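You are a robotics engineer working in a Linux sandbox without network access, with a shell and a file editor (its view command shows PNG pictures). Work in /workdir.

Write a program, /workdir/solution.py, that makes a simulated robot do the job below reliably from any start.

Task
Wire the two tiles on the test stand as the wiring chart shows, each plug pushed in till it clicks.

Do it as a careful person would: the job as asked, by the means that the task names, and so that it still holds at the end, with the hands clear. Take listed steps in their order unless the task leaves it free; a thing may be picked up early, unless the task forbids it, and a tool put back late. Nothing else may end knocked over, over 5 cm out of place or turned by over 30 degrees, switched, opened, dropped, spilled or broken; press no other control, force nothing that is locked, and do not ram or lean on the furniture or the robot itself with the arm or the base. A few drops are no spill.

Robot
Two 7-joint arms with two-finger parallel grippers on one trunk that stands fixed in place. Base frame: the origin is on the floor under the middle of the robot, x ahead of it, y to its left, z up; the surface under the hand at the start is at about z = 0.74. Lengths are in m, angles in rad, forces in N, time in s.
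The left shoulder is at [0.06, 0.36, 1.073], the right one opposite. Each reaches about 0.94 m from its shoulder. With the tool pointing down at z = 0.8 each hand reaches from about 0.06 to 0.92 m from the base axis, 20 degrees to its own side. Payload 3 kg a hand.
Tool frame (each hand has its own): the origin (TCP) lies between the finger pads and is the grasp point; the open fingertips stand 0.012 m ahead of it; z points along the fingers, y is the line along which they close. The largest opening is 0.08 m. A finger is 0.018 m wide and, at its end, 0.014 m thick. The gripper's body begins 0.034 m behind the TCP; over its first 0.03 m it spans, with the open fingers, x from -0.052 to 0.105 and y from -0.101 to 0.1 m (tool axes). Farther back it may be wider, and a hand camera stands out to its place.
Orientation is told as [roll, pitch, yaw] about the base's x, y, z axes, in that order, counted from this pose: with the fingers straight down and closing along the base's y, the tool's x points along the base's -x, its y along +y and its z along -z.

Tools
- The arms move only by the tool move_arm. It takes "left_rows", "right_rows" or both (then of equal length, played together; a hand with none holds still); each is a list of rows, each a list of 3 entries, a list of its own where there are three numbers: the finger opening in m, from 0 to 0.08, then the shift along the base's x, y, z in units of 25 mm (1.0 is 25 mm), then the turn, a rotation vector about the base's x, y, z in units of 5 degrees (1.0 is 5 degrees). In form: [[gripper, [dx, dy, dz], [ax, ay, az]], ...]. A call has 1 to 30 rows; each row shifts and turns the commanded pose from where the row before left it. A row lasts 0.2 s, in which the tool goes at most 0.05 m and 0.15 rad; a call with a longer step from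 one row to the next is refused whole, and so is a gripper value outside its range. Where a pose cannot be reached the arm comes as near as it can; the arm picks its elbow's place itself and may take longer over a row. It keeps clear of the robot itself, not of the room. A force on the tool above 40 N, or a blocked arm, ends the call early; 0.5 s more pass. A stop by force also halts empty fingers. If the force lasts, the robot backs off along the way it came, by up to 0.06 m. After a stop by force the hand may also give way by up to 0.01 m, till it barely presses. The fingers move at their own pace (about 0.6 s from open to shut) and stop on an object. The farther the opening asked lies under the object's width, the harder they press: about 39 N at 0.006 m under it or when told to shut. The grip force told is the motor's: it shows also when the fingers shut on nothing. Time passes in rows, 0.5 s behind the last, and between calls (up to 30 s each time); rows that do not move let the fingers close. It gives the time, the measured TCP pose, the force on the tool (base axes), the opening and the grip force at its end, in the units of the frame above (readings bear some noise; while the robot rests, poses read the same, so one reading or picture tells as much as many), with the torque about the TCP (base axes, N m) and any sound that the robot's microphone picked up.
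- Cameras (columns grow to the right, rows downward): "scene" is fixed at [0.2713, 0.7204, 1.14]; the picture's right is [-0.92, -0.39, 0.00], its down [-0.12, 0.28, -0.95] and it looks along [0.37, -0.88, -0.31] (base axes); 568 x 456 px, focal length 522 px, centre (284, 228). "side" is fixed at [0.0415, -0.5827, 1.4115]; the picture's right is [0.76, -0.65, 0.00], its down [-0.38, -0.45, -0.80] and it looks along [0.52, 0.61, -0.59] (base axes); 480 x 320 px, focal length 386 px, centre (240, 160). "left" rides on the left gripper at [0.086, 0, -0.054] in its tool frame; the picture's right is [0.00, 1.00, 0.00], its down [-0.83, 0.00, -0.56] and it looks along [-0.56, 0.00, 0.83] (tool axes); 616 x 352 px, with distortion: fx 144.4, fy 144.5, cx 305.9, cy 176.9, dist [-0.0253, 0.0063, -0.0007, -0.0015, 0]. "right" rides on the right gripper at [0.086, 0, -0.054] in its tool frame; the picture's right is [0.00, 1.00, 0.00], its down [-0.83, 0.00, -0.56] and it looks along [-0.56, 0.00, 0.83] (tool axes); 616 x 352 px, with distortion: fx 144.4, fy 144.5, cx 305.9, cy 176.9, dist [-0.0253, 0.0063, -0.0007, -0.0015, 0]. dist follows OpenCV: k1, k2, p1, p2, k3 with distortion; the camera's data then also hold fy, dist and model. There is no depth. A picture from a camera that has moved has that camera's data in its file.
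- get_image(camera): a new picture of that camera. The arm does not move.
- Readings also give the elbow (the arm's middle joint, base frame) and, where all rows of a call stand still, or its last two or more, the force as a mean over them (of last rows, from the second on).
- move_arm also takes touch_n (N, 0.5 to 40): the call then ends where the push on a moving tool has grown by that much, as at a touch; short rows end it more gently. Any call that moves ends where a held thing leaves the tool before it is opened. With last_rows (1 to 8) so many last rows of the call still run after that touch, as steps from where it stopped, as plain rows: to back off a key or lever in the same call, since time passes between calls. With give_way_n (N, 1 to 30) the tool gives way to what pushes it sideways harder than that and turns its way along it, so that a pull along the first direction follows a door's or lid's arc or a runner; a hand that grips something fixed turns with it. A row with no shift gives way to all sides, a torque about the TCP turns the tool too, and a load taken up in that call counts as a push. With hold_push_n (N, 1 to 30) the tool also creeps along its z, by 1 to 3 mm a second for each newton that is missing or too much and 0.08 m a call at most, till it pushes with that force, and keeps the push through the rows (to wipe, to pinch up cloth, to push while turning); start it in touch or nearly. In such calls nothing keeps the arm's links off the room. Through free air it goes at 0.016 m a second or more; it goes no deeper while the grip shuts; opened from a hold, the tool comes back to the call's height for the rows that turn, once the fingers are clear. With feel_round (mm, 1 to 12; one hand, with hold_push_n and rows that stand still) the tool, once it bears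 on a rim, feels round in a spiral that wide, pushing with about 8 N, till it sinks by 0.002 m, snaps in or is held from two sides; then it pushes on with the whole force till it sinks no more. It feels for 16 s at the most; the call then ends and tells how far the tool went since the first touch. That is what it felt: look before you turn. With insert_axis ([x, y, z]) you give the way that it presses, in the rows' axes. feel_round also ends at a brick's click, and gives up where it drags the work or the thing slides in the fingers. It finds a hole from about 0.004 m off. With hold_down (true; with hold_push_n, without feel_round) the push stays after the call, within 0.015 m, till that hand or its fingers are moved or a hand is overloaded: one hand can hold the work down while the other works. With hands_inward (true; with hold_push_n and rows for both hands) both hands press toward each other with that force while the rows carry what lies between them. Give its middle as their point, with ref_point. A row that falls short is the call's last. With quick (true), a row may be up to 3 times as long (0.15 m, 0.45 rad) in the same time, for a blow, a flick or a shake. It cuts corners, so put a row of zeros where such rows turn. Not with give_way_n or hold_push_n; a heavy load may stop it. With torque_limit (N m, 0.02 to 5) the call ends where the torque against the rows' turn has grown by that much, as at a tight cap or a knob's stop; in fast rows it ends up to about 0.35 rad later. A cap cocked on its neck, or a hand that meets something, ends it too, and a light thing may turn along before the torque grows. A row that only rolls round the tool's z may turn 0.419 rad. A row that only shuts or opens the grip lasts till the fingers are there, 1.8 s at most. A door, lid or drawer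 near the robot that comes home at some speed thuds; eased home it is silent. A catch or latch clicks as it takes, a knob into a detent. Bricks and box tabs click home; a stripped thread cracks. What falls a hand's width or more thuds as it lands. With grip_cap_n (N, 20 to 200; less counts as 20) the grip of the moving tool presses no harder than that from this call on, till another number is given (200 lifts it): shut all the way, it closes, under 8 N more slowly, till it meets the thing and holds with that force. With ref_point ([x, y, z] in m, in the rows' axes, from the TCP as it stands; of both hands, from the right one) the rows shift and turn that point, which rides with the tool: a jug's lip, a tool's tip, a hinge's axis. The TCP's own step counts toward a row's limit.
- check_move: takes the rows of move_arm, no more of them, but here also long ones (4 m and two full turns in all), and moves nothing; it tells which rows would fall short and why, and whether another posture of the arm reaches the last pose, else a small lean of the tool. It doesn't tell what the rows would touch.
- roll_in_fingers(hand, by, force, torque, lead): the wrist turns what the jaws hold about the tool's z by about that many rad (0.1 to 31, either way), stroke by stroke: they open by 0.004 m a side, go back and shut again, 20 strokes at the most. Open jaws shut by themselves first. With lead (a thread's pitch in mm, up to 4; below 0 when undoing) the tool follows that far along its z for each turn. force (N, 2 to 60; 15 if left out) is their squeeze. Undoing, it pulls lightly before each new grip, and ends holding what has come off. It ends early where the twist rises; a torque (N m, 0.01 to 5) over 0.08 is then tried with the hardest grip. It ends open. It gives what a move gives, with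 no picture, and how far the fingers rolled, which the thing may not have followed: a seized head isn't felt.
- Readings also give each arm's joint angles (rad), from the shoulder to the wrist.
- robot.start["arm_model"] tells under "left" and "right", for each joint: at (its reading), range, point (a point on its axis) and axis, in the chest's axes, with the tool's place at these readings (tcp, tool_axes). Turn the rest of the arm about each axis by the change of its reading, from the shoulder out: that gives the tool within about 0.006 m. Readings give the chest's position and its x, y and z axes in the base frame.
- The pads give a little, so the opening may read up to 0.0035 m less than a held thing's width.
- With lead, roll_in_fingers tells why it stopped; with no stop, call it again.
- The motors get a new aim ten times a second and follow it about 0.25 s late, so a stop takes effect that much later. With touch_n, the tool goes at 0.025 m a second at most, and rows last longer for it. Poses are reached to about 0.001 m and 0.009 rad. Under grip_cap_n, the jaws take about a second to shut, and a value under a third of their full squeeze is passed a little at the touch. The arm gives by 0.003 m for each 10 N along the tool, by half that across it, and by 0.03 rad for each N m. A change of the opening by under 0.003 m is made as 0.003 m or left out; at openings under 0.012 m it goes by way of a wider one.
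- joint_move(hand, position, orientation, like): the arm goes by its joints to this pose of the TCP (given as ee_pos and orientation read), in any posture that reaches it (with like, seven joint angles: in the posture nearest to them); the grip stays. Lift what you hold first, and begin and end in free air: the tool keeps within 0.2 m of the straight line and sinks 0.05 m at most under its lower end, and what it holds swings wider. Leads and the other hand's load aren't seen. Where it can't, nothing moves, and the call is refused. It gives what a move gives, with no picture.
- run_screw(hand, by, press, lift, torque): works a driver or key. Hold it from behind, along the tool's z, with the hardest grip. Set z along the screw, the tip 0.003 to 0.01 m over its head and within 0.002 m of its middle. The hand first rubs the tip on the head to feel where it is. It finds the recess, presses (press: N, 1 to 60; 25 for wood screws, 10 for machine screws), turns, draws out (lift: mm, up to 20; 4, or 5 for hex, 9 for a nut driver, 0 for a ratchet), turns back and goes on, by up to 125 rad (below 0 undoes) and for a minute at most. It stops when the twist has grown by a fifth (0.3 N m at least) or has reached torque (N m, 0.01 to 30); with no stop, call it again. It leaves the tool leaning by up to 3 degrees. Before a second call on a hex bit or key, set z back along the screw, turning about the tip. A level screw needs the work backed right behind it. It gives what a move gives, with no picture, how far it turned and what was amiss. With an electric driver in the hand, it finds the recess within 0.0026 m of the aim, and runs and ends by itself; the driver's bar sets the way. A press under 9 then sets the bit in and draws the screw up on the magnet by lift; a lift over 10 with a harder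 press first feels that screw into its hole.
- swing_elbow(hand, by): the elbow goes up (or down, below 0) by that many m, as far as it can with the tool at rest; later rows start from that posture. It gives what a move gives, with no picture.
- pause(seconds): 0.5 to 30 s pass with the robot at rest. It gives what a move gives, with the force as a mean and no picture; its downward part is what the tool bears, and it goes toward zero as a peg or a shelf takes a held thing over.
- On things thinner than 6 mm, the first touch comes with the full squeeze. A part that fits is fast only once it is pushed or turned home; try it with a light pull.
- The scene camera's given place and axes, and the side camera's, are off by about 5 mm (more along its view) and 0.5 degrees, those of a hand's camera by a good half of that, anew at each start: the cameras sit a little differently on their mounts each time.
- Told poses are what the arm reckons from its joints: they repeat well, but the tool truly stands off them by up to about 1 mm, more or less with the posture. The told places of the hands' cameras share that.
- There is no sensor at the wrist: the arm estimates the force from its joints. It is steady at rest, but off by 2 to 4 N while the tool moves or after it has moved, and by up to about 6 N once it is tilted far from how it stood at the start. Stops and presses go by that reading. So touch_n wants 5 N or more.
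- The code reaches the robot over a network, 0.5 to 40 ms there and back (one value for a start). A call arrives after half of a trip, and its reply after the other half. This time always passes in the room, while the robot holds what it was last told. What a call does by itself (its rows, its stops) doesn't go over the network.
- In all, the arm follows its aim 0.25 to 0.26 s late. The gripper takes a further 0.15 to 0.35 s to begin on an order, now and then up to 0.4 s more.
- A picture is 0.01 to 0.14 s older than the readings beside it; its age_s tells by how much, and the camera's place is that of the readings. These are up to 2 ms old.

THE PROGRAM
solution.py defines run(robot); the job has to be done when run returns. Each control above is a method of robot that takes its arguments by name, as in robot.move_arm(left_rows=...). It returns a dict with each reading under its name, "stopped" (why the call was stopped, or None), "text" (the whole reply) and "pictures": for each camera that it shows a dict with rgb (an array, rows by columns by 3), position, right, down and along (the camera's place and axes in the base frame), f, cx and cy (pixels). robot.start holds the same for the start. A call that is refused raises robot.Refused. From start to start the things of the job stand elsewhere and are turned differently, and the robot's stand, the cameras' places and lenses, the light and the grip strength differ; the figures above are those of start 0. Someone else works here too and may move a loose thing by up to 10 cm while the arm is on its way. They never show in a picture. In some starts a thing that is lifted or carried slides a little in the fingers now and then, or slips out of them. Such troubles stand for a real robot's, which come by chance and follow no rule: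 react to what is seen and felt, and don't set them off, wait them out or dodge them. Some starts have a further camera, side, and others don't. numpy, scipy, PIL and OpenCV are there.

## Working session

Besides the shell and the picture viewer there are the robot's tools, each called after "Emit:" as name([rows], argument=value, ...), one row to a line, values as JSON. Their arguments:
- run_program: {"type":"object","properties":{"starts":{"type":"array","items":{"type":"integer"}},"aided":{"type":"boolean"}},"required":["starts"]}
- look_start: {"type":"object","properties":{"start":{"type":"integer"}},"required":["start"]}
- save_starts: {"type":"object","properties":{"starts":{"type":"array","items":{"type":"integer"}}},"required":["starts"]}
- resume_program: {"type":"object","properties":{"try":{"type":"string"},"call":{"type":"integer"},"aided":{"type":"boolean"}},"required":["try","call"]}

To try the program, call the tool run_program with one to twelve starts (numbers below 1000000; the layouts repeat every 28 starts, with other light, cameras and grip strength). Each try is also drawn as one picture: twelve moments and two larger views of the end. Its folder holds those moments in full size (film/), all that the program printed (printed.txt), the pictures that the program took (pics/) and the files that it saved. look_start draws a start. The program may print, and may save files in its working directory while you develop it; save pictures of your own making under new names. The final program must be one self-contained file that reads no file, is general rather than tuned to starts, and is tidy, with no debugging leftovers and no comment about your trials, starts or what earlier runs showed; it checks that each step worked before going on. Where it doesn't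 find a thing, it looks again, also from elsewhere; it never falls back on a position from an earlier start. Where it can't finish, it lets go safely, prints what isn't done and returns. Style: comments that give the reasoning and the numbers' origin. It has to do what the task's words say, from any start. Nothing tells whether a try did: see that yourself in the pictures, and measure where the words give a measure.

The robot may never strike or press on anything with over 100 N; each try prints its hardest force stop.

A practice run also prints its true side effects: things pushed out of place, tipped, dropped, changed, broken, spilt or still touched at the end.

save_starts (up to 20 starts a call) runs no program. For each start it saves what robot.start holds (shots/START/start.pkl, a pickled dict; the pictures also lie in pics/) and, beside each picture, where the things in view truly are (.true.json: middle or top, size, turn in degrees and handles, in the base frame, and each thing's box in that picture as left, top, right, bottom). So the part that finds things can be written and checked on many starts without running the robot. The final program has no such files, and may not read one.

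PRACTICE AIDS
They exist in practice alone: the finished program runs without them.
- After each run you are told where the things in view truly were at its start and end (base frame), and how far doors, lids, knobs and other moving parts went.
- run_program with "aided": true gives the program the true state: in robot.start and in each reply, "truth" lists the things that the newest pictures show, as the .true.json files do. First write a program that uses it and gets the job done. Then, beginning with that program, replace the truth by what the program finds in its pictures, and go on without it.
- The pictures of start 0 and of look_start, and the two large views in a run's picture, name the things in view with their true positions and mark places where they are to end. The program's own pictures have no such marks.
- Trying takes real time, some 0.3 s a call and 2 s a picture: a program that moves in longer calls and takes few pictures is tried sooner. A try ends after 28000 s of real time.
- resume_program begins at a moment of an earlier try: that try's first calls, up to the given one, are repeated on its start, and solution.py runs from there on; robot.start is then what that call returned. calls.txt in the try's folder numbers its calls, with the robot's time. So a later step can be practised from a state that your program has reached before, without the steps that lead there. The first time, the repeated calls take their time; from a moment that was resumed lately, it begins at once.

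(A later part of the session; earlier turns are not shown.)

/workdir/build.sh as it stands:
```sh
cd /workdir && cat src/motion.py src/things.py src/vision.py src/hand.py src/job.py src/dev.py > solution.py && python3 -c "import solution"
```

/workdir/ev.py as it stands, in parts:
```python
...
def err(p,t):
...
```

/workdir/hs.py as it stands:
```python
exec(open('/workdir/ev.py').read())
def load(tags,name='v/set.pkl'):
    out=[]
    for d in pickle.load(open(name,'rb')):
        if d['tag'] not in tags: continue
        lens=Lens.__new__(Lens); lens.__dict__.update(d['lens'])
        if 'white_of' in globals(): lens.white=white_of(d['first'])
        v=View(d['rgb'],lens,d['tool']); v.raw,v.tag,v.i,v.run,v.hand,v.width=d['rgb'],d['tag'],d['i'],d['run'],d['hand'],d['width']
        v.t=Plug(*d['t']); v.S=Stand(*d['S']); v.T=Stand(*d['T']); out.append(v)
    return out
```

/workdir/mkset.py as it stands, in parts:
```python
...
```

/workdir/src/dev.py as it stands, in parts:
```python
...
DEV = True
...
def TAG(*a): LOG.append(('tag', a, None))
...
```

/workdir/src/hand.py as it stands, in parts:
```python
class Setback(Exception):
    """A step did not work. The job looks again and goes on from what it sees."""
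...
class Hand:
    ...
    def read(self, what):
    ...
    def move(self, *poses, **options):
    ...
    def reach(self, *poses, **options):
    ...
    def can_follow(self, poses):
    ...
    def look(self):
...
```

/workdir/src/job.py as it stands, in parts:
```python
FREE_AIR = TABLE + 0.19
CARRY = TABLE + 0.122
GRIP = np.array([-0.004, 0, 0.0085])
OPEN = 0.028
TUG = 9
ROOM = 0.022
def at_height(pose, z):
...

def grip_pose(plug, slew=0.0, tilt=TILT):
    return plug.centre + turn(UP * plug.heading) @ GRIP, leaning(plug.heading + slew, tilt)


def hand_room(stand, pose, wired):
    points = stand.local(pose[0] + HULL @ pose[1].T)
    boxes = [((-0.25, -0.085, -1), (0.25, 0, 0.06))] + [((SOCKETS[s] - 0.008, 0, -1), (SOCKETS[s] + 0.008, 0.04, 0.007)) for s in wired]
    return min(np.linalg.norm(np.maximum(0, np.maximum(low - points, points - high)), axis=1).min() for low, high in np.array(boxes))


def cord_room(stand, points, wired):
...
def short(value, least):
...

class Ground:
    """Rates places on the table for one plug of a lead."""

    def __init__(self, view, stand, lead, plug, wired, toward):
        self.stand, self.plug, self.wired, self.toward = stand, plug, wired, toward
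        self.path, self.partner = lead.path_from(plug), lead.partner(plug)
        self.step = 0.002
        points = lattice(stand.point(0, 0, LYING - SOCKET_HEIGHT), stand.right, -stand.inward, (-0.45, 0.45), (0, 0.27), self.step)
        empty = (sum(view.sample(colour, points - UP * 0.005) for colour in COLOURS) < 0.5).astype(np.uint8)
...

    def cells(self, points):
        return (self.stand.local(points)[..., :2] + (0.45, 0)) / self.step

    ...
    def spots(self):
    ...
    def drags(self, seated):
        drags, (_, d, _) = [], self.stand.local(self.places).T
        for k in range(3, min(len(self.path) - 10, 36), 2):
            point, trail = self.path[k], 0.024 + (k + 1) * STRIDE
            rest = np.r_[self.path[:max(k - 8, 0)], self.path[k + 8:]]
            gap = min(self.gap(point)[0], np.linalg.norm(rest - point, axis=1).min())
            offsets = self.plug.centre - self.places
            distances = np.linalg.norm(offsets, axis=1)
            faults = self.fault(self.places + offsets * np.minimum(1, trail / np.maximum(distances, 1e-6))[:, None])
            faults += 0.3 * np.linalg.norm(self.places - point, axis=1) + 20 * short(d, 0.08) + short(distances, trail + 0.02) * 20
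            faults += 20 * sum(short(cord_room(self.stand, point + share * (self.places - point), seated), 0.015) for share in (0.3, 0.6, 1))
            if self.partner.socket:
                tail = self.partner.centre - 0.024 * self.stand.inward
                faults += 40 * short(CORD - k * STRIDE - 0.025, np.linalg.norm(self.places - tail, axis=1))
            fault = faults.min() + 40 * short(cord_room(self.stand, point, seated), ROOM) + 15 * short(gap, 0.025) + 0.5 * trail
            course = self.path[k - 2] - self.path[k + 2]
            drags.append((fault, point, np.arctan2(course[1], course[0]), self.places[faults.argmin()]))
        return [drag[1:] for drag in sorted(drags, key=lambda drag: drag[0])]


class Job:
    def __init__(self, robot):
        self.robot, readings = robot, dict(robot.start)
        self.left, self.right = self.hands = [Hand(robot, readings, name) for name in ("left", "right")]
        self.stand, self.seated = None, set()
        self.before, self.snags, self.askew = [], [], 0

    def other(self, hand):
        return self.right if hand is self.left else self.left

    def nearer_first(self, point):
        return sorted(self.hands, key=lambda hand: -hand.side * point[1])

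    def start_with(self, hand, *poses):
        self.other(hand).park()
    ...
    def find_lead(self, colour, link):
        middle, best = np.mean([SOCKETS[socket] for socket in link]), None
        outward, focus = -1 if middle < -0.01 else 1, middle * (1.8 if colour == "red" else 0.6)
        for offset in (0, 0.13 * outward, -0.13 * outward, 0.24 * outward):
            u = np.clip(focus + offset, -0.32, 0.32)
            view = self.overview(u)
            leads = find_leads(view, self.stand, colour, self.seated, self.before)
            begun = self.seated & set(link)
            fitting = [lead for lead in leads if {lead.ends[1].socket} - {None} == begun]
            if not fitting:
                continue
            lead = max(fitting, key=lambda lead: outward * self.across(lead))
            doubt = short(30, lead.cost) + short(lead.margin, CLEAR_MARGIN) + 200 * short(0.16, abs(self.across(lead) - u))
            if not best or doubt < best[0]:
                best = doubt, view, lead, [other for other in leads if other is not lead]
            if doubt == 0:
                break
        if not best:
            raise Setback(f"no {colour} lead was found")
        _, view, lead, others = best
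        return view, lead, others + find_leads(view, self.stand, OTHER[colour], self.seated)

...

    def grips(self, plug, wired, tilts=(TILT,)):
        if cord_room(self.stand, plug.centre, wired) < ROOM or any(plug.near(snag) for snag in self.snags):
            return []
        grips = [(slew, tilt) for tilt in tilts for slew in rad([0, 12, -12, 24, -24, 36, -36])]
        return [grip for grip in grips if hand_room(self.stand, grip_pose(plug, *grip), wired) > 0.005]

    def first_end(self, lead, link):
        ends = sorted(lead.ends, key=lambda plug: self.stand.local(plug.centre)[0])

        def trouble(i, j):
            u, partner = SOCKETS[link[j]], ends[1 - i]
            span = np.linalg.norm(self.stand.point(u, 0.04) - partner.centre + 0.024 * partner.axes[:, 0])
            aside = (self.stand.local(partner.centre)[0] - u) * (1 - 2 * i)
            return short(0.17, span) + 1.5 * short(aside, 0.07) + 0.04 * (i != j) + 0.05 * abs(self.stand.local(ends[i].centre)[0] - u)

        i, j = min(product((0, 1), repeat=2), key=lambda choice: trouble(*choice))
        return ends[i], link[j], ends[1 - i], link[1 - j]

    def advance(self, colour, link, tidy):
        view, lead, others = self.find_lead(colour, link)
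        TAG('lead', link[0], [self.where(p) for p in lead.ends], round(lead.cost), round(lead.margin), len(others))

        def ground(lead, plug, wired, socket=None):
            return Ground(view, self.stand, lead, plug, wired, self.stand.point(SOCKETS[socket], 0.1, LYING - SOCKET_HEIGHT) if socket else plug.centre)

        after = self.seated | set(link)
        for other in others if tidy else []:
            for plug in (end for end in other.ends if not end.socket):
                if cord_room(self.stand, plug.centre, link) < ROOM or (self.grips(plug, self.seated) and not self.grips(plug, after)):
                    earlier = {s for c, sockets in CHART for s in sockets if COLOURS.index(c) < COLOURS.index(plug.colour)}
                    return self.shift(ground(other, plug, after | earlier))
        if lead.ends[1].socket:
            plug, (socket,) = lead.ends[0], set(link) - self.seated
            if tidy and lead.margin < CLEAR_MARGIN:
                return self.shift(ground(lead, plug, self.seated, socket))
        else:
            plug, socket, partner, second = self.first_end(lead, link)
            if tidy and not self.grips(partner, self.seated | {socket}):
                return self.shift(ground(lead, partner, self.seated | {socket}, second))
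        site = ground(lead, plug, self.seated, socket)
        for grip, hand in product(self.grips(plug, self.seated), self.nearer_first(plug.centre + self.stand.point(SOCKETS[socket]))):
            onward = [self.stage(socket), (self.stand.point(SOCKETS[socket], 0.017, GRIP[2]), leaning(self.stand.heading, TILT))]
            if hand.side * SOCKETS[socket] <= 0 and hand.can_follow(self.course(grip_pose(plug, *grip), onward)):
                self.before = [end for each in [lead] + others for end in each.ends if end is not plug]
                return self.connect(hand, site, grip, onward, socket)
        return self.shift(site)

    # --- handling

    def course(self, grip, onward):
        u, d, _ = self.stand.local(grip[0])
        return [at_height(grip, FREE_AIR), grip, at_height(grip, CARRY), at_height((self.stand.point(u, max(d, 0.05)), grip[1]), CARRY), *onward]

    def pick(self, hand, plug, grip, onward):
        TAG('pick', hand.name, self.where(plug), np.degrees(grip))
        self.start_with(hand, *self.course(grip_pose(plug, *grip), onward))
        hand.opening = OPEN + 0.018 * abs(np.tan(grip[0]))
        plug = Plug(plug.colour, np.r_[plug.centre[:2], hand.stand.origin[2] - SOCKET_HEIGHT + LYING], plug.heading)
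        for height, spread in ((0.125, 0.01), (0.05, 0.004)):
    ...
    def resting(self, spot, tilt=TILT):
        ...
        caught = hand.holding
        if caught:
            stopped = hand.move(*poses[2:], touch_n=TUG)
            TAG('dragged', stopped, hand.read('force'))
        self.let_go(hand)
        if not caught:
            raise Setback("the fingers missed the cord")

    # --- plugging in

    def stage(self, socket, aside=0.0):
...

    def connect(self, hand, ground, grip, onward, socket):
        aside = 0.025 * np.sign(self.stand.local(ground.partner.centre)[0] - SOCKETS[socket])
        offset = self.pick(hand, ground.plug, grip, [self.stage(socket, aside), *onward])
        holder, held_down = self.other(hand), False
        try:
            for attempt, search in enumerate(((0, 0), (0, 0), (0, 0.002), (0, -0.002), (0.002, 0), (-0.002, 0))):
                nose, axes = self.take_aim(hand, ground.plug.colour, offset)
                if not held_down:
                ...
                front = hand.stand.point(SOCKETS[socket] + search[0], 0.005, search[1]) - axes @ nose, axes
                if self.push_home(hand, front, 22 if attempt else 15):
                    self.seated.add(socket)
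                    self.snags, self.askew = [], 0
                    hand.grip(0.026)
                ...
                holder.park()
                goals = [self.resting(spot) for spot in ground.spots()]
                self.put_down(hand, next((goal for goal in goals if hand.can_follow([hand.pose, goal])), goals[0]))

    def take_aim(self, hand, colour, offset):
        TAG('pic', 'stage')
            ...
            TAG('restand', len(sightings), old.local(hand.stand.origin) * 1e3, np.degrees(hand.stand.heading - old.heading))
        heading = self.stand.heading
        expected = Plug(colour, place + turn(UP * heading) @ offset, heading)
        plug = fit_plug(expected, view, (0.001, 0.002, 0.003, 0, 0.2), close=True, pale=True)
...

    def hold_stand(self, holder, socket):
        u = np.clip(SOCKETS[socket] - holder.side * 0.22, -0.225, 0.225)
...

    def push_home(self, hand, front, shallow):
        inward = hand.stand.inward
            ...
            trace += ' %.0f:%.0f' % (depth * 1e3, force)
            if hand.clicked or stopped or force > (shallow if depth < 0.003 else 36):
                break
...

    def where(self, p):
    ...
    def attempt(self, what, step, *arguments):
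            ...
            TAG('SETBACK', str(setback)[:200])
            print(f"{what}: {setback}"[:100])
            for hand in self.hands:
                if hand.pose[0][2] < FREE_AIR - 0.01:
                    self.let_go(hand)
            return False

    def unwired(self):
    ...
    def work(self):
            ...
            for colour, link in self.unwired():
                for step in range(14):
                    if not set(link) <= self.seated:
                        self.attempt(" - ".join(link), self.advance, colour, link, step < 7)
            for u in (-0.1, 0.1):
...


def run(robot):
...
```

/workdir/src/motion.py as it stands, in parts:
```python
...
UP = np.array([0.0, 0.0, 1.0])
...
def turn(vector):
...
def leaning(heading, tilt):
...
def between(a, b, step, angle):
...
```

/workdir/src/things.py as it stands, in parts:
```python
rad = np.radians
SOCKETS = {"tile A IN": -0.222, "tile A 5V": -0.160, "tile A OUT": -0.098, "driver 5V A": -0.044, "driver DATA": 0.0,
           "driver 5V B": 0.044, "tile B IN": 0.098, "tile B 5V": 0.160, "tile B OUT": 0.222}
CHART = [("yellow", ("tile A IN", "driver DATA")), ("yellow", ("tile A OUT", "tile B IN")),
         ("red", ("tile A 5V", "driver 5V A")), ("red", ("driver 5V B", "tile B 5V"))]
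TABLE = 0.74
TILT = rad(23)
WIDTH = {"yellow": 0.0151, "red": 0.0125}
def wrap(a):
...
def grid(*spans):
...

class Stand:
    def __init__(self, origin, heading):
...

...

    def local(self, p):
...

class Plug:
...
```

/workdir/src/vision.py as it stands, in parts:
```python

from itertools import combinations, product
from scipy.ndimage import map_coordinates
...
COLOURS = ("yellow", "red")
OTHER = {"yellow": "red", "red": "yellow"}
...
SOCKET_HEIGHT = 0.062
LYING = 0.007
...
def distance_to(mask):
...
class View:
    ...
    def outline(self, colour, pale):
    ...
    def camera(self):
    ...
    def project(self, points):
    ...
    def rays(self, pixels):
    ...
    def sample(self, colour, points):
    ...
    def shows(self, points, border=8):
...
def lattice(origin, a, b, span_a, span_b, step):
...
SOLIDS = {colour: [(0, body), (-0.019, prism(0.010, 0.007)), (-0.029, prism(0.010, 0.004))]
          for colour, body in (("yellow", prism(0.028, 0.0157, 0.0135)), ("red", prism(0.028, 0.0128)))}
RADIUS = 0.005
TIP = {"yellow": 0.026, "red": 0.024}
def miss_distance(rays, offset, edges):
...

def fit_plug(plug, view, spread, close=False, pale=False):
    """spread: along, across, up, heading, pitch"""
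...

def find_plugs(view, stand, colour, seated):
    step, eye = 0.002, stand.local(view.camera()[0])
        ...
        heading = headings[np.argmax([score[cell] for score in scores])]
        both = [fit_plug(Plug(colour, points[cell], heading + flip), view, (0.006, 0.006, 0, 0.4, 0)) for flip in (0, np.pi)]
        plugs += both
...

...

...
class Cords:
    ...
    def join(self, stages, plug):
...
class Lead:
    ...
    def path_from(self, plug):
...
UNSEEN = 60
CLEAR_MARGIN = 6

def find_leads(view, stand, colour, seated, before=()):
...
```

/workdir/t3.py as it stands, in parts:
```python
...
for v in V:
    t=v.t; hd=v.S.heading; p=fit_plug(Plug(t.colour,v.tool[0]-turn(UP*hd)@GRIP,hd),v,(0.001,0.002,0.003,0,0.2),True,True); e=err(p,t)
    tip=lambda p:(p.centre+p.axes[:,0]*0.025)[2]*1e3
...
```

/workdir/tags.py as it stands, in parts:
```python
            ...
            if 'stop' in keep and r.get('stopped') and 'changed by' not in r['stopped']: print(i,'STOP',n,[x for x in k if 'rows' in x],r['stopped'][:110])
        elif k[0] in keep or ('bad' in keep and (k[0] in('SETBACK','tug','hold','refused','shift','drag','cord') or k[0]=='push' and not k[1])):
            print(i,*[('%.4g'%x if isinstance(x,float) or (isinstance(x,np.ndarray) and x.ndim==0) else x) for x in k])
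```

View /workdir/v/m.png

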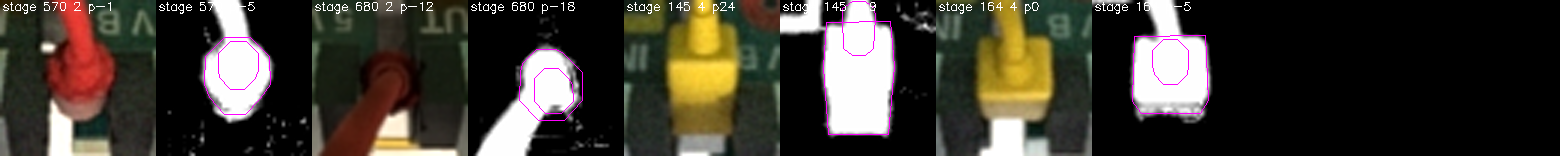

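```bash
cd /workdir && export OMP_NUM_THREADS=1 && cp -r src old/src15 && python3 - <<'E'
s=open('src/vision.py').read()
old=s[s.index('def fit_plug('):s.index('def find_plugs(')]
new='''class Patch:
    """The pixels of one view around a plug."""

    def __init__(self, view, plug, close, pale):
        corners = view.project(plug.centre + grid((-0.04, 0.028), (-0.018, 0.018), (-0.016, 0.016)) @ plug.axes.T)
        window = np.zeros(view.rgb.shape[:2], np.uint8)
        cv2.fillConvexPoly(window, cv2.convexHull(corners.round().astype(np.int32)), 1)
        rows, columns = np.nonzero(window)
        self.eye, axes = view.camera()
        self.pixel = (plug.centre - self.eye) @ axes[2] / view.lens.focal[0]
        image, weight, self.solids = view.outline(plug.colour, pale), 1 - view.maps[OTHER[plug.colour]], SOLIDS[plug.colour]
        if close:
            radius = RADIUS / self.pixel
            cord = (image > 0.5) & (distance_to(distance_to(image <= 0.5) > radius) > radius + 2)
            weight, self.solids = weight * (distance_to(cord) > 3), self.solids[:1]
        self.rays, self.seen, self.weight = view.rays(np.c_[columns, rows].astype(float)), image[rows, columns], weight[rows, columns]

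    def outside(self, plug):
        return np.min([miss_distance(self.rays, plug.centre + plug.axes[:, 0] * at - self.eye, edges @ plug.axes.T)
                       for at, edges in self.solids], 0) / self.pixel

    def misses(self, outside, blur):
        miss = 0.5 - 0.5 * np.tanh(outside / blur) - self.seen
        return self.weight * miss / np.sqrt(1 + (miss / 0.7) ** 2)

    def likeness(self, plug):
        outside = self.outside(plug)
        explained = (self.misses(np.inf, 1) ** 2).sum() - (self.misses(outside, 0.8) ** 2).sum()
        return explained / (0.3 * max(np.sqrt(self.weight[outside < 0] * 0.9 + 0.1).sum(), 1))


def fit_plug(plug, views, spread, close=False, pale=False):
    """spread: along, across, up, heading, pitch"""
    if not all(view.shows(plug.centre) for view in views):
        return Plug(plug.colour, plug.centre, plug.heading)
    patches = [Patch(view, plug, close, pale) for view in views]
    level, scale = turn(UP * plug.heading), np.diag(spread)[np.array(spread) > 0]

    def moved(y):
        x = y @ scale
        return Plug(plug.colour, plug.centre + level @ x[:3], plug.heading + x[3], plug.pitch + x[4])

    def misses(y, blur):
        return np.concatenate([patch.misses(patch.outside(moved(y)), blur) for patch in patches] + [0.5 * y])

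    y = np.zeros(len(scale))
    for blur in (2.5, 0.8):
        y = least_squares(misses, y, args=(blur,), ftol=1e-3, max_nfev=15).x
    found = moved(y)
    found.likeness = min(patch.likeness(found) for patch in patches)
    return found


def likeliest(plugs):
    return max(plugs, key=lambda plug: plug.likeness)


'''
s=s.replace(old,new).replace("heading + flip), view, (0.006","heading + flip), [view], (0.006")
open('src/vision.py','w').write(s)
E
python3 mkset.py v/set3.pkl runs/013_* runs/014_* runs/015_* && cat > t5.py <<'E'
exec(open('/workdir/hs.py').read())
V=load(('above','near'),'v/set3.pkl'); E=[]; np.random.seed(0); t0=time.time()
for a,v in zip(V,V[1:]):
    if a.tag!='above' or v.tag!='near' or np.linalg.norm(a.t.centre-v.t.centre)>0.003 or v.t.centre[2]>0.79: continue
    t=v.t; hd=np.arctan2(-v.tool[1][1,0],-v.tool[1][0,0]); 
    if abs(wrap(t.heading-hd))>0.7: t=Plug(t.colour,t.centre,hd,t.pitch)
    z=v.S.origin[2]-SOCKET_HEIGHT+LYING
    p=fit_plug(Plug(t.colour,np.r_[t.centre[:2]+np.random.randn(2)*0.001,z],t.heading+np.random.randn()*0.05),[a],(0.01,0.01,0,0.3,0))
    f=fit_plug(p,[v],(0.004,0.004,0,0.3,0),True)
    q=fit_plug(f,[a,v],(0.006,0.003,0.006,0.2,0.3),True)
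    e=err(q,t); row=np.r_[e[[0,1,2,4]],(q.centre[2]-z)*1e3,q.likeness*10,f.likeness*10,t.colour=='red']
    if abs(t.pitch)>0.05 or abs(e[4])>5 or abs(row[4])>2.5: print(v.run[2:3]+v.run[-1],v.i,t.colour[0],'true p %.0f z %.0f'%(np.degrees(t.pitch),t.centre[2]*1e3-747),row[:-1],'flat',err(f,t)[0].round(1))
    else: E.append(row)
E=np.array(E)
for c in(0,1): X=E[E[:,-1]==c,:-1]; print(len(X),np.median(X,0),X.std(0),X.min(0),X.max(0))
print(time.time()-t0)
E
python3 t5.py
```

```text
617
32 144 y true p -12 z 2 [ 0.7  0.9  0.3  2.5  1.7  9.9 10. ] flat 0.7
34 198 y true p 0 z 0 [ 0.1  0.6 -0.6 -5.5 -0.2 10.3  9.5] flat -1.1
39 189 y true p 0 z 0 [-1.   0.3 -0.2 -5.5  1.1  9.9  9.9] flat -0.2
39 379 r true p 0 z 0 [-2.1  0.   2.3 -5.3  1.6 10.6 10.3] flat -0.6
42 207 y true p 0 z 0 [-0.6 -0.2  1.2 -5.5  0.3 10.1  9.5] flat -0.6
42 675 r true p -27 z 5 [-3.9  1.8 -6.3 48.1 -2.   6.7  7.9] flat -4.0
42 787 r true p -4 z 1 [ 0.4  1.   0.3 -3.1  0.5 10.6  9.5] flat -0.2
53 90 y true p 7 z 2 [-3.2  0.5 -1.5 -3.9  1.   9.7 10.9] flat -0.5
53 196 y true p -14 z 3 [-1.6 -1.1  0.8 -2.2  4.  10.2  9.8] flat 6.3
53 308 y true p -24 z 6 [-0.7 -0.2  0.5  0.6  6.9 10.1  7.4] flat 3.3
53 329 y true p -25 z 7 [-0.9  0.2 -0.1  0.6  7.3 10.2  7.4] flat 3.1
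53 350 y true p -23 z 6 [-0.7 -0.4  0.8 -0.4  7.1 10.1  7.7] flat 3.6
53 401 y true p -28 z 8 [-1.  -0.3  0.3  1.9  8.7  9.9  6.8] flat 5.0
53 422 y true p -26 z 7 [ 0.9 -0.  -0.6  1.1  6.8  9.9  7.2] flat 4.3
53 476 y true p -25 z 7 [ 0.1 -0.7  0.3  1.4  7.6  9.4  7.9] flat 5.8
53 497 y true p -25 z 7 [ 0.2 -0.3 -0.5  2.1  6.9  9.8  7.9] flat 4.4
53 549 y true p -24 z 7 [-0.3 -0.1 -0.2  1.2  7.1  9.9  7.4] flat 5.4
53 729 r true p 0 z 0 [-1.4  0.8  1.1 -6.5  1.7  8.5  8.4] flat -0.8
54 324 r true p -10 z 2 [-0.9  2.1 -1.4  7.1  0.9 10.5 10.2] flat -0.4
56 153 y true p -3 z 1 [-1.6  1.2  1.7 -0.6  1.9 10.4 10.6] flat 0.5
56 166 y true p -4 z 1 [-1.9  2.1  2.1 -0.9  2.4 10.7 10.4] flat 0.7
56 179 y true p -4 z 1 [-2.6  2.2  2.7 -2.   3.  10.5 10.5] flat 1.1
62 [-1.   0.6  0.6 -1.7  0.5 10.2 10.3] [0.9 0.9 1.1 1.1 0.7 0.2 0.3] [-2.5 -2.  -1.4 -4.6 -0.5  9.5  9.5] [ 1.3  2.5  3.3  1.1  2.5 10.6 10.8]
57 [-1.   0.5  1.8 -3.5  1.3 10.6 10.5] [0.8 0.8 0.8 1.2 0.5 0.2 0.1] [-2.5 -1.5 -0.5 -4.9 -0.1  9.9 10.1] [ 1.3  2.4  3.6  2.2  2.4 10.9 10.8]
20.89010238647461
```

```bash
cd /workdir && export OMP_NUM_THREADS=1 && sed -i 's/prism(0.028, 0.0157, 0.0135)), ("red", prism(0.028, 0.0128))/prism(0.027, 0.0157, 0.0135)), ("red", prism(0.026, 0.0128))/' src/vision.py && sed -i 's/    q=fit_plug(f,\[a,v\],(0.006,0.003,0.006,0.2,0.3),True)/    q=likeliest(fit_plug(Plug(f.colour,f.centre+UP*0.015*abs(pp),f.heading,pp),[a,v],(0.006,0.003,0.006,0.2,0.3),True) for pp in(0,-0.4))/' t5.py && python3 t5.py | grep -v "^53 [345]" && sed -i 's/hd),v,(0.001,0.002,0.003,0,0.2),True,True)/hd,pp),[v],(0.001,0.002,0.003,0,0.2),True,True) for pp in (0,-0.4))/; s/p=fit_plug(Plug/p=likeliest(fit_plug(Plug/; s/ or v.run==.015_start3. and v.i>200//' t3.py && python3 t3.py
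```

```text
32 144 y true p -12 z 2 [ 0.8  0.9  0.4  3.2  1.8 10.2 10.2] flat 1.1
37 191 r true p 0 z 0 [-3.1  0.5  4.1 -1.9  2.7 10.9 11.1] flat -0.2
42 457 r true p 0 z 0 [-0.5  1.5  0.6  7.6 -0.2 10.6 10.9] flat 0.1
42 675 r true p -27 z 5 [-0.7  1.3  0.7  0.8  5.  10.1  8.2] flat -2.8
42 787 r true p -4 z 1 [ 0.3  1.   0.2  0.3  0.4 10.5 10.2] flat 0.3
53 90 y true p 7 z 2 [-3.3  0.5 -1.3 -2.9  1.3 10.1 10.9] flat -0.5
53 196 y true p -14 z 3 [-1.7 -1.1  0.8 -1.1  4.  10.3  9.9] flat 5.7
54 324 r true p -10 z 2 [-1.3  2.1 -1.3 10.6  1.  10.4 10.5] flat -0.1
56 153 y true p -3 z 1 [-1.7  1.2  1.8  1.2  2.  10.5 10.6] flat 0.6
56 166 y true p -4 z 1 [-2.   2.1  2.1  1.   2.4 10.5 11. ] flat 0.8
56 179 y true p -4 z 1 [-2.6  2.2  2.6  0.1  2.9 10.5 10.6] flat 1.0
65 [-0.9  0.5  0.6  0.3  0.4 10.4 10.6] [0.8 0.9 1.1 1.4 0.7 0.2 0.3] [-2.5 -2.  -1.4 -3.7 -0.6 10.  10. ] [ 1.1  2.5  3.2  3.1  2.4 10.8 11.1]
57 [-1.4  0.4  1.8  0.1  1.3 10.7 10.9] [0.7 0.8 0.7 1.3 0.4 0.3 0.3] [-2.6 -1.5 -0.3 -4.  -0.1  8.6  8.6] [ 1.2  2.4  2.9  3.6  2.2 11.  11.3]
32.495402574539185
50 [-0.7  0.7  0.4 -0.7  0.1 10.5] [ 1.7  0.7  1.7 22.4 10.8  0.3] [ -2.2  -0.8  -2.3 -27.8 -13.8  10. ] [ 4.9  2.5  5.1 72.7 31.3 11.1]
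42 [-1.   1.   0.8  1.3  1.4 10.6] [1.7 0.8 0.8 7.  3.1 0.5] [ -6.4  -0.9  -0.3 -43.5 -17.9   8.2] [ 1.2  2.1  2.8  3.9  3.2 10.9]
```

View /workdir/v/m.png

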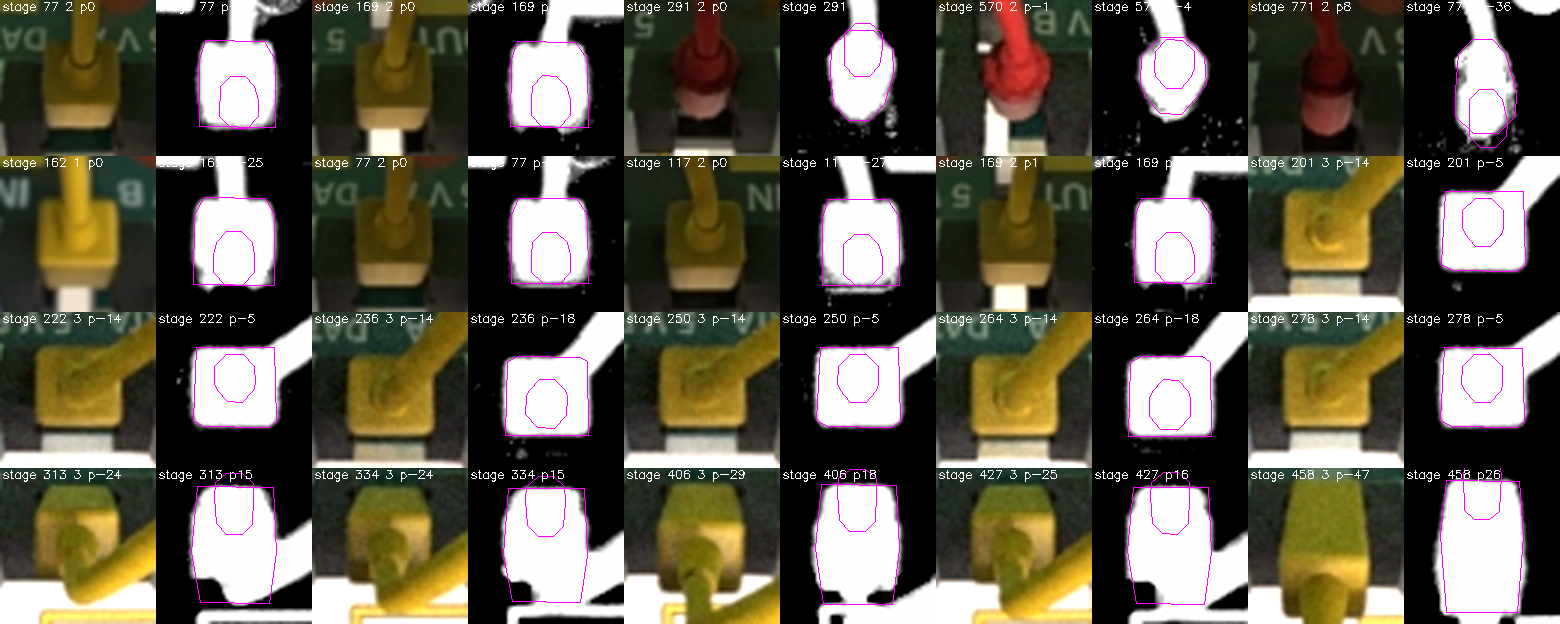

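```bash
cd /workdir && export OMP_NUM_THREADS=1 && python3 - <<'E'
s=open('src/job.py').read()
def cut(a,b,new):
    global s
    i=s.index(a); j=s.index(b,i); s=s[:i]+new+s[j:]
def rep(a,b):
    global s
    assert a in s,a
    s=s.replace(a,b)
rep('''CARRY = TABLE + 0.122
''','''CARRY = TABLE + 0.122
SKIM = TABLE + 0.035
''')
cut('def grip_pose(','def hand_room(','''Grip = namedtuple("Grip", "slew tilt opening")


def grip_pose(plug, grip):
    tilt = np.clip(grip.tilt + plug.pitch * np.cos(grip.slew), -rad(25), rad(27))
    return plug.centre + plug.axes @ turn(UP * grip.slew) @ GRIP, leaning(plug.heading + grip.slew, tilt)


def under_fingers(place, heading, opening, points):
    ahead, aside, _ = ((points - place) @ turn(UP * heading)).T
    return ((ahead > -0.012) & (ahead < 0.015) & (np.abs(aside) < opening / 2 + 0.016)).any()


''')
cut('class Ground:','    def cells(','''class Scene:
    """What one overview shows on the table."""

    def __init__(self, view, leads):
        self.view, self.leads = view, leads
        self.loose = [plug for lead in leads for plug in lead.ends if not plug.socket]

    def plug_points(self, but=None):
        return np.vstack([np.zeros(3)] + [plug.centre + FOOTPRINT @ plug.axes.T for plug in self.loose if plug is not but])

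    def cord_points(self, but=None):
        return np.vstack([np.zeros(3)] + [lead.path_from(but)[6:] if but in lead.ends else lead.path for lead in self.leads])


class Ground:
    """Rates places on the table for one plug of a lead."""

    def __init__(self, scene, stand, lead, plug, wired, toward):
        self.scene, self.stand, self.plug, self.wired, self.toward = scene, stand, plug, wired, toward
        self.path, self.partner = lead.path_from(plug), lead.partner(plug)
        self.step = 0.002
        points = lattice(stand.point(0, 0, LYING - SOCKET_HEIGHT), stand.right, -stand.inward, (-0.45, 0.45), (0, 0.27), self.step)
        empty = (sum(scene.view.sample(colour, points - UP * 0.005) for colour in COLOURS) < 0.5).astype(np.uint8)
        cv2.polylines(empty, [self.cells(self.path).round().astype(np.int32)], False, 1, 6)
        cv2.circle(empty, self.cells(plug.centre).round().astype(int).tolist(), 12, 1, -1)
        self.gaps = cv2.distanceTransform(empty, cv2.DIST_L2, 5) * self.step
        self.places = points[::5, ::5].reshape(-1, 3)

''')
rep('''            fault = faults.min() + 40 * short(cord_room(self.stand, point, seated), ROOM) + 15 * short(gap, 0.025) + 0.5 * trail
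''','''            fault = faults.min() + 40 * short(cord_room(self.stand, point, seated), ROOM) + 15 * short(gap, 0.025) + 0.5 * trail
            fault += 8 * short(0.09, trail) * bool(self.partner.socket)
''')
rep('''        return [drag[1:] for drag in sorted(drags, key=lambda drag: drag[0])]
''','''        return [drag[1:] for drag in sorted(drags, key=lambda drag: drag[0])]

    def rakes(self, seated):
        stand, rakes = self.stand, []
        things = np.vstack([self.scene.plug_points(), self.scene.cord_points()])
        gain = 0.14 - stand.local(self.plug.centre)[1]
        if gain < 0.015 or np.cos(self.plug.heading - stand.heading) > np.cos(rad(45)):
            return []
        for k, point in enumerate([self.plug.centre - 0.008 * self.plug.axes[:, 0], *self.path[:17:4]]):
            u, d, _ = stand.local(point)
            starts = [stand.point(u, d - back) for back in np.arange(0.018, 0.05, 0.004)]
            start = next((p for p in starts if not under_fingers(p + 0.003 * stand.inward * -1, stand.heading, 0.004, things)), None)
            goal = stand.point(u, min(d + gain - 0.015 + 0.015 * k, 0.22))
            if start is not None and cord_room(stand, np.linspace(start, goal, 6), seated).min() > 0.02:
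                rakes.append((start, goal))
        return rakes
''')
rep("p + 0.003 * stand.inward * -1","p - 0.003 * stand.inward")
rep("self.before, self.snags, self.askew = [], [], 0","self.strangers, self.tried, self.askew = [], [], 0")
rep("find_leads(view, self.stand, colour, self.seated, self.before)","find_leads(view, self.stand, colour, self.seated, self.strangers)")
rep('''        return view, lead, others + find_leads(view, self.stand, OTHER[colour], self.seated)''','''        return Scene(view, [lead] + others + find_leads(view, self.stand, OTHER[colour], self.seated))''')
cut('    def grips(self','    def first_end(','''    def tries(self, point):
        return sum(np.linalg.norm((point - old)[:2]) < 0.012 for old in self.tried)

    def grips(self, scene, plug, wired, ways=((0, TILT),)):
        if cord_room(self.stand, plug.centre, wired) < ROOM or self.tries(plug.centre) > 1:
            return []
        plugs, cords, rated = scene.plug_points(but=plug), scene.cord_points(but=plug), []
        for (rank, (flip, tilt)), slew, play in product(enumerate(ways), rad([0, 12, -12, 24, -24, 36, -36]), (0.013, 0.006)):
            grip = Grip(flip + slew, tilt, WIDTH[plug.colour] / np.cos(slew) + 0.018 * abs(np.tan(slew)) + play)
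            pose = grip_pose(plug, grip)
            fingers = pose[0], plug.heading + grip.slew, grip.opening
            if not under_fingers(*fingers, plugs) and hand_room(self.stand, pose, wired) > 0.005:
                rated.append((abs(slew) + 0.1 * rank + 0.15 * (play < 0.01) + 0.5 * under_fingers(*fingers, cords), grip))
        return [grip for _, grip in sorted(rated)[:8]]

''')
cut('    def advance(self','    # --- plugging in','''    def advance(self, colour, link, tidy):
        scene = self.find_lead(colour, link)
        lead, *others = scene.leads
        TAG('lead', link[0], [self.where(p) for p in lead.ends], round(lead.cost), round(lead.margin), len(others))

        def ground(lead, plug, wired, socket=None):
            return Ground(scene, self.stand, lead, plug, wired, self.stand.point(SOCKETS[socket], 0.1, LYING - SOCKET_HEIGHT) if socket else plug.centre)

        after = self.seated | set(link)
        for other in others if tidy else []:
            for plug in (end for end in other.ends if not end.socket):
                if cord_room(self.stand, plug.centre, link) < ROOM or (self.grips(scene, plug, self.seated) and not self.grips(scene, plug, after)):
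                    earlier = {s for c, sockets in CHART for s in sockets if COLOURS.index(c) < COLOURS.index(plug.colour)}
                    if self.shift(ground(other, plug, after | earlier)):
                        return
        if lead.ends[1].socket:
            plug, (socket,) = lead.ends[0], set(link) - self.seated
            sure = lead.margin >= CLEAR_MARGIN
        else:
            plug, socket, partner, second = self.first_end(lead, link)
            if tidy and not self.grips(scene, partner, self.seated | {socket}) and self.shift(ground(lead, partner, self.seated | {socket}, second)):
                return
            self.strangers, sure = [end for end in scene.loose if end is not plug and (end is not partner or lead.margin < CLEAR_MARGIN)], True
        site = ground(lead, plug, self.seated, socket)
        onward = [self.stage(socket), (self.stand.point(SOCKETS[socket], 0.017, GRIP[2]), leaning(self.stand.heading, TILT))]
        for grip, hand in product(self.grips(scene, plug, self.seated), self.nearer_first(plug.centre + self.stand.point(SOCKETS[socket]))):
            if sure and hand.side * SOCKETS[socket] <= 0 and hand.can_follow(self.course(grip_pose(plug, grip), onward)):
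                return self.connect(hand, site, grip, socket, onward)
        if not self.shift(site):
            self.tried.clear()
            raise Setback("neither hand can get at the plug or its cord")

    # --- handling

    def course(self, grip, onward):
        (u, d, _), height = self.stand.local(grip[0]), max(onward[0][0][2], grip[0][2])
        return [at_height(grip, FREE_AIR), grip, at_height(grip, height), at_height((self.stand.point(u, max(d, 0.05)), grip[1]), height), *onward]

    def close_in(self, hand, ground, grip):
        plug = ground.plug
        lying = hand.stand.origin[2] - SOCKET_HEIGHT + LYING
        hand.reach(at_height(grip_pose(plug, grip), TABLE + 0.14))
        TAG('pic', 'above')
        above = hand.look()
        flat = found = fit_plug(Plug(plug.colour, np.r_[plug.centre[:2], lying], plug.heading), [above], (0.01, 0.01, 0, 0.3, 0))
        if found.likeness < 0.75:
            ray = ground.scene.view.camera()[0] - plug.centre
            guesses = [Plug(plug.colour, plug.centre + ray * rise / ray[2], plug.heading) for rise in (0.012, 0.024, 0.036)]
            found = likeliest([flat] + [fit_plug(guess, [ground.scene.view, above], (0.01, 0.01, 0.01, 0.3, 0.3)) for guess in guesses])
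        TAG('fit', self.where(found), round((found.centre[2] - lying) * 1e3), round(found.likeness, 2))
        if found.likeness < 0.6:
            raise Setback("the plug is not where it was seen")
        hand.reach((grip_pose(found, grip)[0] + UP * 0.05, hand.pose[1]), touch_n=TUG)
        TAG('pic', 'near')
        near = hand.look()
        if found is flat:
            found = flat = fit_plug(flat, [near], (0.004, 0.004, 0, 0.3, 0), close=True)
        guesses = [found, Plug(plug.colour, found.centre + UP * 0.006, found.heading, found.pitch - 0.4)]
        found = likeliest(fit_plug(guess, [above, near], (0.006, 0.003, 0.006, 0.2, 0.3), close=True) for guess in guesses)
        TAG('fit', self.where(found), round((found.centre[2] - lying) * 1e3, 1), round(np.degrees(found.pitch)), round(found.likeness, 2), round(flat.likeness, 2))
        if abs(found.pitch) < rad(8) and found.centre[2] < lying + 0.004:
            found = flat
        if found.likeness < 0.6:
            raise Setback("the plug is not where it was seen")
        return found

    def pick(self, hand, ground, grip, onward):
        TAG('pick', hand.name, self.where(ground.plug), np.degrees(grip[:2]), round(grip[2] * 1e3))
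        self.tried.append(ground.plug.centre)
        self.start_with(hand, *self.course(grip_pose(ground.plug, grip), onward))
        hand.opening = grip.opening
        plug = self.close_in(hand, ground, grip)
        pose = grip_pose(plug, grip)
        if hand_room(self.stand, pose, self.seated) < 0.002:
            raise Setback("the plug lies too near the stand")
        hand.reach((pose[0] + UP * 0.025, pose[1]), pose, touch_n=TUG)
        hand.grip(0)
        TAG('width', hand.read('width'), (hand.pose[0] - pose[0]) * 1e3, hand.read('force'))
        if not -0.0015 < hand.read("width") - WIDTH[plug.colour] < 0.0025:
            raise Setback("the fingers did not close on the plug alone")
        pose = hand.pose
        held = (plug.centre - pose[0]) @ pose[1] * (1, 0, 1)
        stopped = hand.move(*self.course(pose, onward[:1])[2:], touch_n=TUG)
        if not hand.holding:
            raise Setback("the plug slipped out of the fingers")
        if stopped:
            TAG('tug', stopped[:100], hand.read('force'), self.stand.local(hand.pose[0]) * 1e3)
            self.put_down(hand, pose)
            raise Setback("a cord is caught")
        return held

    def put_down(self, hand, pose):
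        for _ in range(3):
            hand.move(at_height(pose, hand.pose[0][2]), (pose[0] + UP * 0.002, pose[1]), touch_n=TUG)
            if np.linalg.norm(hand.pose[0] - pose[0]) < 0.025 or not hand.holding:
                break
        self.let_go(hand)

    def let_go(self, hand):
        hand.grip(max(hand.opening, hand.read("width") + 0.008))
        hand.move(at_height(hand.pose, FREE_AIR))

    def shift(self, ground):
        return self.carry(ground) or self.rake(ground) or self.drag(ground)

    def carry(self, ground):
        plug = ground.plug
        grips = self.grips(ground.scene, plug, self.seated, list(product((0, np.pi), (TILT, 0))))
        for grip, spot, hand in product(grips, ground.spots(), self.nearer_first(plug.centre)):
            swing = np.clip(wrap(self.stand.heading - plug.heading - np.arctan(np.tan(grip.slew))), -rad(100), rad(100))
            start, goal = grip_pose(plug, grip), grip_pose(Plug(plug.colour, spot, plug.heading + swing), grip)
            way = between(self.course(start, [at_height(goal, SKIM)])[3], at_height(goal, SKIM), 0.02, 0.2)
            free = all(hand_room(self.stand, pose, self.seated) > 0.005 and cord_room(self.stand, pose[0], self.seated) > 0.015 for pose in way)
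            onward = [at_height(goal, SKIM if free and self.stand.local(start[0])[1] > 0.03 else CARRY), goal]
            if hand_room(self.stand, goal, self.seated) > 0.005 and hand.can_follow(self.course(start, onward)):
                TAG('shift', self.where(plug), (self.stand.local(spot) * 1e3)[:2], round(np.degrees(swing)), onward[0][0][2] == SKIM)
                self.pick(hand, ground, grip, onward)
                self.put_down(hand, goal)
                return True

    def stroke(self, start, goal, axes, lift):
        for hand in self.nearer_first(start):
            low = hand.stand.origin[2] - SOCKET_HEIGHT + 0.012 + 0.0035 * (axes[2, 2] > -0.99)
            poses = [at_height((p, axes), z) for p, z in ((start, FREE_AIR), (start, low), (start, low + lift), (goal, low + lift), (goal, low + lift / 3))]
            if not self.tries(start) and min(hand_room(self.stand, pose, self.seated) for pose in poses[1:]) > 0.004 and hand.can_follow(poses):
                return hand, poses

    def touch_down(self, hand, poses, opening):
        self.tried.append(poses[1][0])
        self.start_with(hand, *poses)
        hand.opening = opening
        hand.reach(at_height(poses[1], TABLE + 0.08), touch_n=TUG)
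        hand.move(poses[1], touch_n=6)

    def rake(self, ground):
        for start, goal in ground.rakes(self.seated):
            if stroke := self.stroke(start, goal, leaning(self.stand.heading, TILT), 0):
                hand, poses = stroke
                TAG('rake', hand.name, self.where(ground.plug), (self.stand.local(start) * 1e3)[:2], (self.stand.local(goal) * 1e3)[:2])
                self.touch_down(hand, poses, 0.004)
                stopped = hand.move(poses[3], touch_n=TUG)
                TAG('cord', stopped, (hand.pose[0] - poses[3][0]) * 1e3, hand.read('force'))
                hand.move((hand.pose[0] + 0.012 * self.stand.inward + 0.005 * UP, hand.pose[1]), touch_n=TUG)
                hand.move(at_height(hand.pose, FREE_AIR))
                return True

    def drag(self, ground):
        plugs = ground.scene.plug_points()
        for (start, heading, goal), flip in product(ground.drags(self.seated), (0, np.pi)):
            heading = self.stand.heading + np.arctan(np.tan(heading - self.stand.heading)) + flip
            if not under_fingers(start, heading, 0.024, plugs) and (stroke := self.stroke(start, goal, leaning(heading, 0), 0.01)):
                hand, poses = stroke
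                TAG('drag', hand.name, self.where(ground.plug), (self.stand.local(start) * 1e3)[:2], (self.stand.local(goal) * 1e3)[:2], round(np.degrees(heading)))
                self.touch_down(hand, poses, 0.024)
                hand.grip(0)
                TAG('cord', hand.read('width'), (hand.pose[0] - poses[1][0]) * 1e3, hand.read('force'))
                if not hand.holding:
                    raise Setback("the fingers missed the cord")
                hand.move(*poses[2:], touch_n=TUG)
                hand.grip(0.016)
                self.let_go(hand)
                return True

''')
rep("def connect(self, hand, ground, grip, onward, socket):","def connect(self, hand, ground, grip, socket, onward):")
rep("offset = self.pick(hand, ground.plug, grip,","held = self.pick(hand, ground, grip,")
rep("self.take_aim(hand, ground.plug.colour, offset)","self.take_aim(hand, ground.plug.colour, held, 1 if attempt % 2 else 0.5)")
rep("self.snags, self.askew = [], 0","self.tried, self.askew = [], 0")
rep("goals = [self.resting(spot) for spot in ground.spots()]","goals = [grip_pose(Plug(None, spot, hand.stand.heading), Grip(0, TILT, 0)) for spot in ground.spots()]")
rep("self.push_home(hand, front, 22 if attempt else 15)","self.push_home(hand, front, *((22, 36) if attempt else (15, 30)))")
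rep("def push_home(self, hand, front, shallow):","def push_home(self, hand, front, shallow, deep):")
rep("(shallow if depth < 0.003 else 36)","(shallow if depth < 0.003 else deep)")
rep("def take_aim(self, hand, colour, offset):","def take_aim(self, hand, colour, held, trust):")
cut("        heading = self.stand.heading\n        expected","    def hold_stand",'''        expected = Plug(colour, place + axes @ held, hand.stand.heading)
        plug = fit_plug(expected, [view], (0.001, 0.002, 0.003, 0, 0.2), close=True, pale=True)
        slid = (plug.centre - expected.centre) @ expected.axes
        TAG('held', colour, (expected.centre - place) @ expected.axes * 1e3, slid * 1e3, np.degrees(plug.pitch), round(plug.likeness, 2))
        if plug.likeness < 0.5 or abs(plug.pitch) > rad(9) or np.abs(slid).max() > 0.005:
            self.askew += 1
            if self.askew % 3:
                raise Setback("the plug sits askew in the fingers")
            slid, trust = np.zeros(3), 0
        plug = Plug(colour, expected.centre + expected.axes @ (slid * (trust, 1, trust)), expected.heading, trust * plug.pitch)
        return (plug.centre + TIP[colour] * plug.axes[:, 0] - place) @ axes, leaning(plug.heading, np.clip(TILT - plug.pitch, rad(21), rad(28)))

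''')
rep('''                for step in range(14):
                    if not set(link) <= self.seated:
                        self.attempt(" - ".join(link), self.advance, colour, link, step < 7)''','''                rival_begun = any(c == colour and other != link and self.seated & set(other) for c, other in self.unwired())
                for step in range(0 if rival_begun and not self.seated & set(link) else 16):
                    if not set(link) <= self.seated:
                        self.attempt(" - ".join(link), self.advance, colour, link, step < 7)''')
rep('''            print(f"{what}: {setback}"[:100])''','''            DEV or print(f"{what}: {setback}")''')
rep('''                if hand.pose[0][2] < FREE_AIR - 0.01:
                    self.let_go(hand)''','''                if hand.pose[0][2] < FREE_AIR - 0.01:
                    self.let_go(hand)''')
open('src/job.py','w').write(s)
s=open('src/things.py').read()
rep('class Stand:','''FOOTPRINT = np.vstack([grid((-0.014, 0.014), (-0.008, 0.008), (0, 0)), grid((-0.024, 0.024), (-0.004, 0.004), (0, 0))])

class Stand:''')
open('src/things.py','w').write(s)
s=open('src/vision.py').read()
rep('from itertools import','from collections import namedtuple\nfrom itertools import')
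rep("CLEAR_MARGIN = 6","CLEAR_MARGIN = 8")
open('src/vision.py','w').write(s)
s=open('tags.py').read()
rep("'shift','drag','cord'","'shift','drag','cord','rake'")
open('tags.py','w').write(s)
E
sh build.sh && python3 -c "import solution"
```

```text
(no output)
```

Emit:
run_program(starts=[3,6], aided=true)

```text
start 3: the program ran to its end; ended at 934 s after 640 calls; force stops 2, the hardest at 40 N; side effects: none; picture: runs/016_start3/film.png
truly, at the start (base frame, m): power lead middle [0.535, 0.086, 0.744]; power plug middle [0.625, 0.144, 0.747], turned -83.0 degrees; power plug middle [0.634, 0.048, 0.747], turned -83.0 degrees; data lead middle [0.608, 0.081, 0.743]; data plug middle [0.7, 0.138, 0.747], turned -85.0 degrees; data plug middle [0.709, 0.042, 0.747], turned -85.0 degrees; data lead middle [0.603, -0.106, 0.743]; data plug middle [0.699, -0.061, 0.747], turned -92.0 degrees; data plug middle [0.7, -0.157, 0.747], turned -92.0 degrees; power lead middle [0.608, -0.141, 0.744]; power plug middle [0.71, -0.111, 0.747], turned -99.0 degrees; power plug middle [0.692, -0.205, 0.747], turned -102.0 degrees; thumb nut middle [0.62, 0.418, 0.747], turned -90.0 degrees; thumb nut middle [0.69, 0.418, 0.747], turned -90.0 degrees; controller card middle [0.618, 0.48, 0.747], turned -90.0 degrees; buzzer middle [0.69, 0.48, 0.753], turned -90.0 degrees
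truly, at the end (base frame, m): power lead middle [0.666, 0.043, 0.782]; power plug middle [0.759, 0.097, 0.802], turned -91.0 degrees; power plug middle [0.756, -0.019, 0.802], turned -91.0 degrees; data lead middle [0.684, 0.051, 0.78]; data plug middle [0.762, 0.158, 0.802], turned -90.0 degrees; data plug middle [0.757, -0.063, 0.802], turned -93.0 degrees; data lead middle [0.675, -0.061, 0.78]; data plug middle [0.759, 0.034, 0.802], turned -91.0 degrees; data plug middle [0.754, -0.16, 0.802], turned -93.0 degrees; power lead middle [0.66, -0.164, 0.783]; power plug middle [0.753, -0.107, 0.802], turned -92.0 degrees; power plug middle [0.751, -0.223, 0.801], turned -91.0 degrees; thumb nut middle [0.62, 0.418, 0.747], turned -90.0 degrees; controller card middle [0.618, 0.48, 0.747], turned -90.0 degrees; thumb nut middle [0.69, 0.418, 0.747], turned -90.0 degrees; sign surround middle [0.53, 0.585, 0.752], turned -90.0 degrees
All four leads clicked home.

start 6: the program ran to its end; ended at 691 s after 476 calls; force stops 1, the hardest at 40 N; side effects: none; picture: runs/016_start6/film.png
truly, at the start (base frame, m): power lead middle [0.539, 0.267, 0.743]; power plug middle [0.608, 0.348, 0.747], turned -67.0 degrees; power plug middle [0.645, 0.259, 0.747], turned -67.0 degrees; data lead middle [0.57, 0.005, 0.744]; data plug middle [0.672, 0.04, 0.747], turned -97.0 degrees; data plug middle [0.66, -0.056, 0.747], turned -98.0 degrees; data lead middle [0.569, -0.065, 0.743]; data plug middle [0.665, -0.017, 0.747], turned -90.0 degrees; data plug middle [0.665, -0.113, 0.747], turned -90.0 degrees; power lead middle [0.524, -0.259, 0.743]; power plug middle [0.61, -0.196, 0.747], turned -81.0 degrees; power plug middle [0.626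, -0.291, 0.747], turned -81.0 degrees; tile test stand middle [0.777, 0.069, 0.801], turned -95.0 degrees; thumb nut middle [0.57, 0.468, 0.747], turned -90.0 degrees; thumb nut middle [0.64, 0.468, 0.747], turned -90.0 degrees
truly, at the end (base frame, m): power lead middle [0.653, 0.172, 0.788]; power plug middle [0.724, 0.117, 0.802], turned -93.0 degrees; power plug middle [0.732, 0.232, 0.802], turned -93.0 degrees; data lead middle [0.661, 0.192, 0.782]; data plug middle [0.722, 0.074, 0.802], turned -97.0 degrees; data plug middle [0.74, 0.294, 0.802], turned -93.0 degrees; data lead middle [0.649, 0.082, 0.78]; data plug middle [0.714, -0.024, 0.802], turned -96.0 degrees; data plug middle [0.73, 0.171, 0.802], turned -93.0 degrees; power lead middle [0.637, -0.009, 0.787]; power plug middle [0.707, -0.085, 0.802], turned -96.0 degrees; power plug middle [0.716, 0.03, 0.802], turned -95.0 degrees; thumb nut middle [0.57, 0.468, 0.747], turned -90.0 degrees; thumb nut middle [0.64, 0.468, 0.747], turned -90.0 degrees; controller card middle [0.568, 0.53, 0.747], turned -90.0 degrees; buzzer middle [0.64, 0.53, 0.753], turned -90.0 degrees
All four leads clicked home.
```

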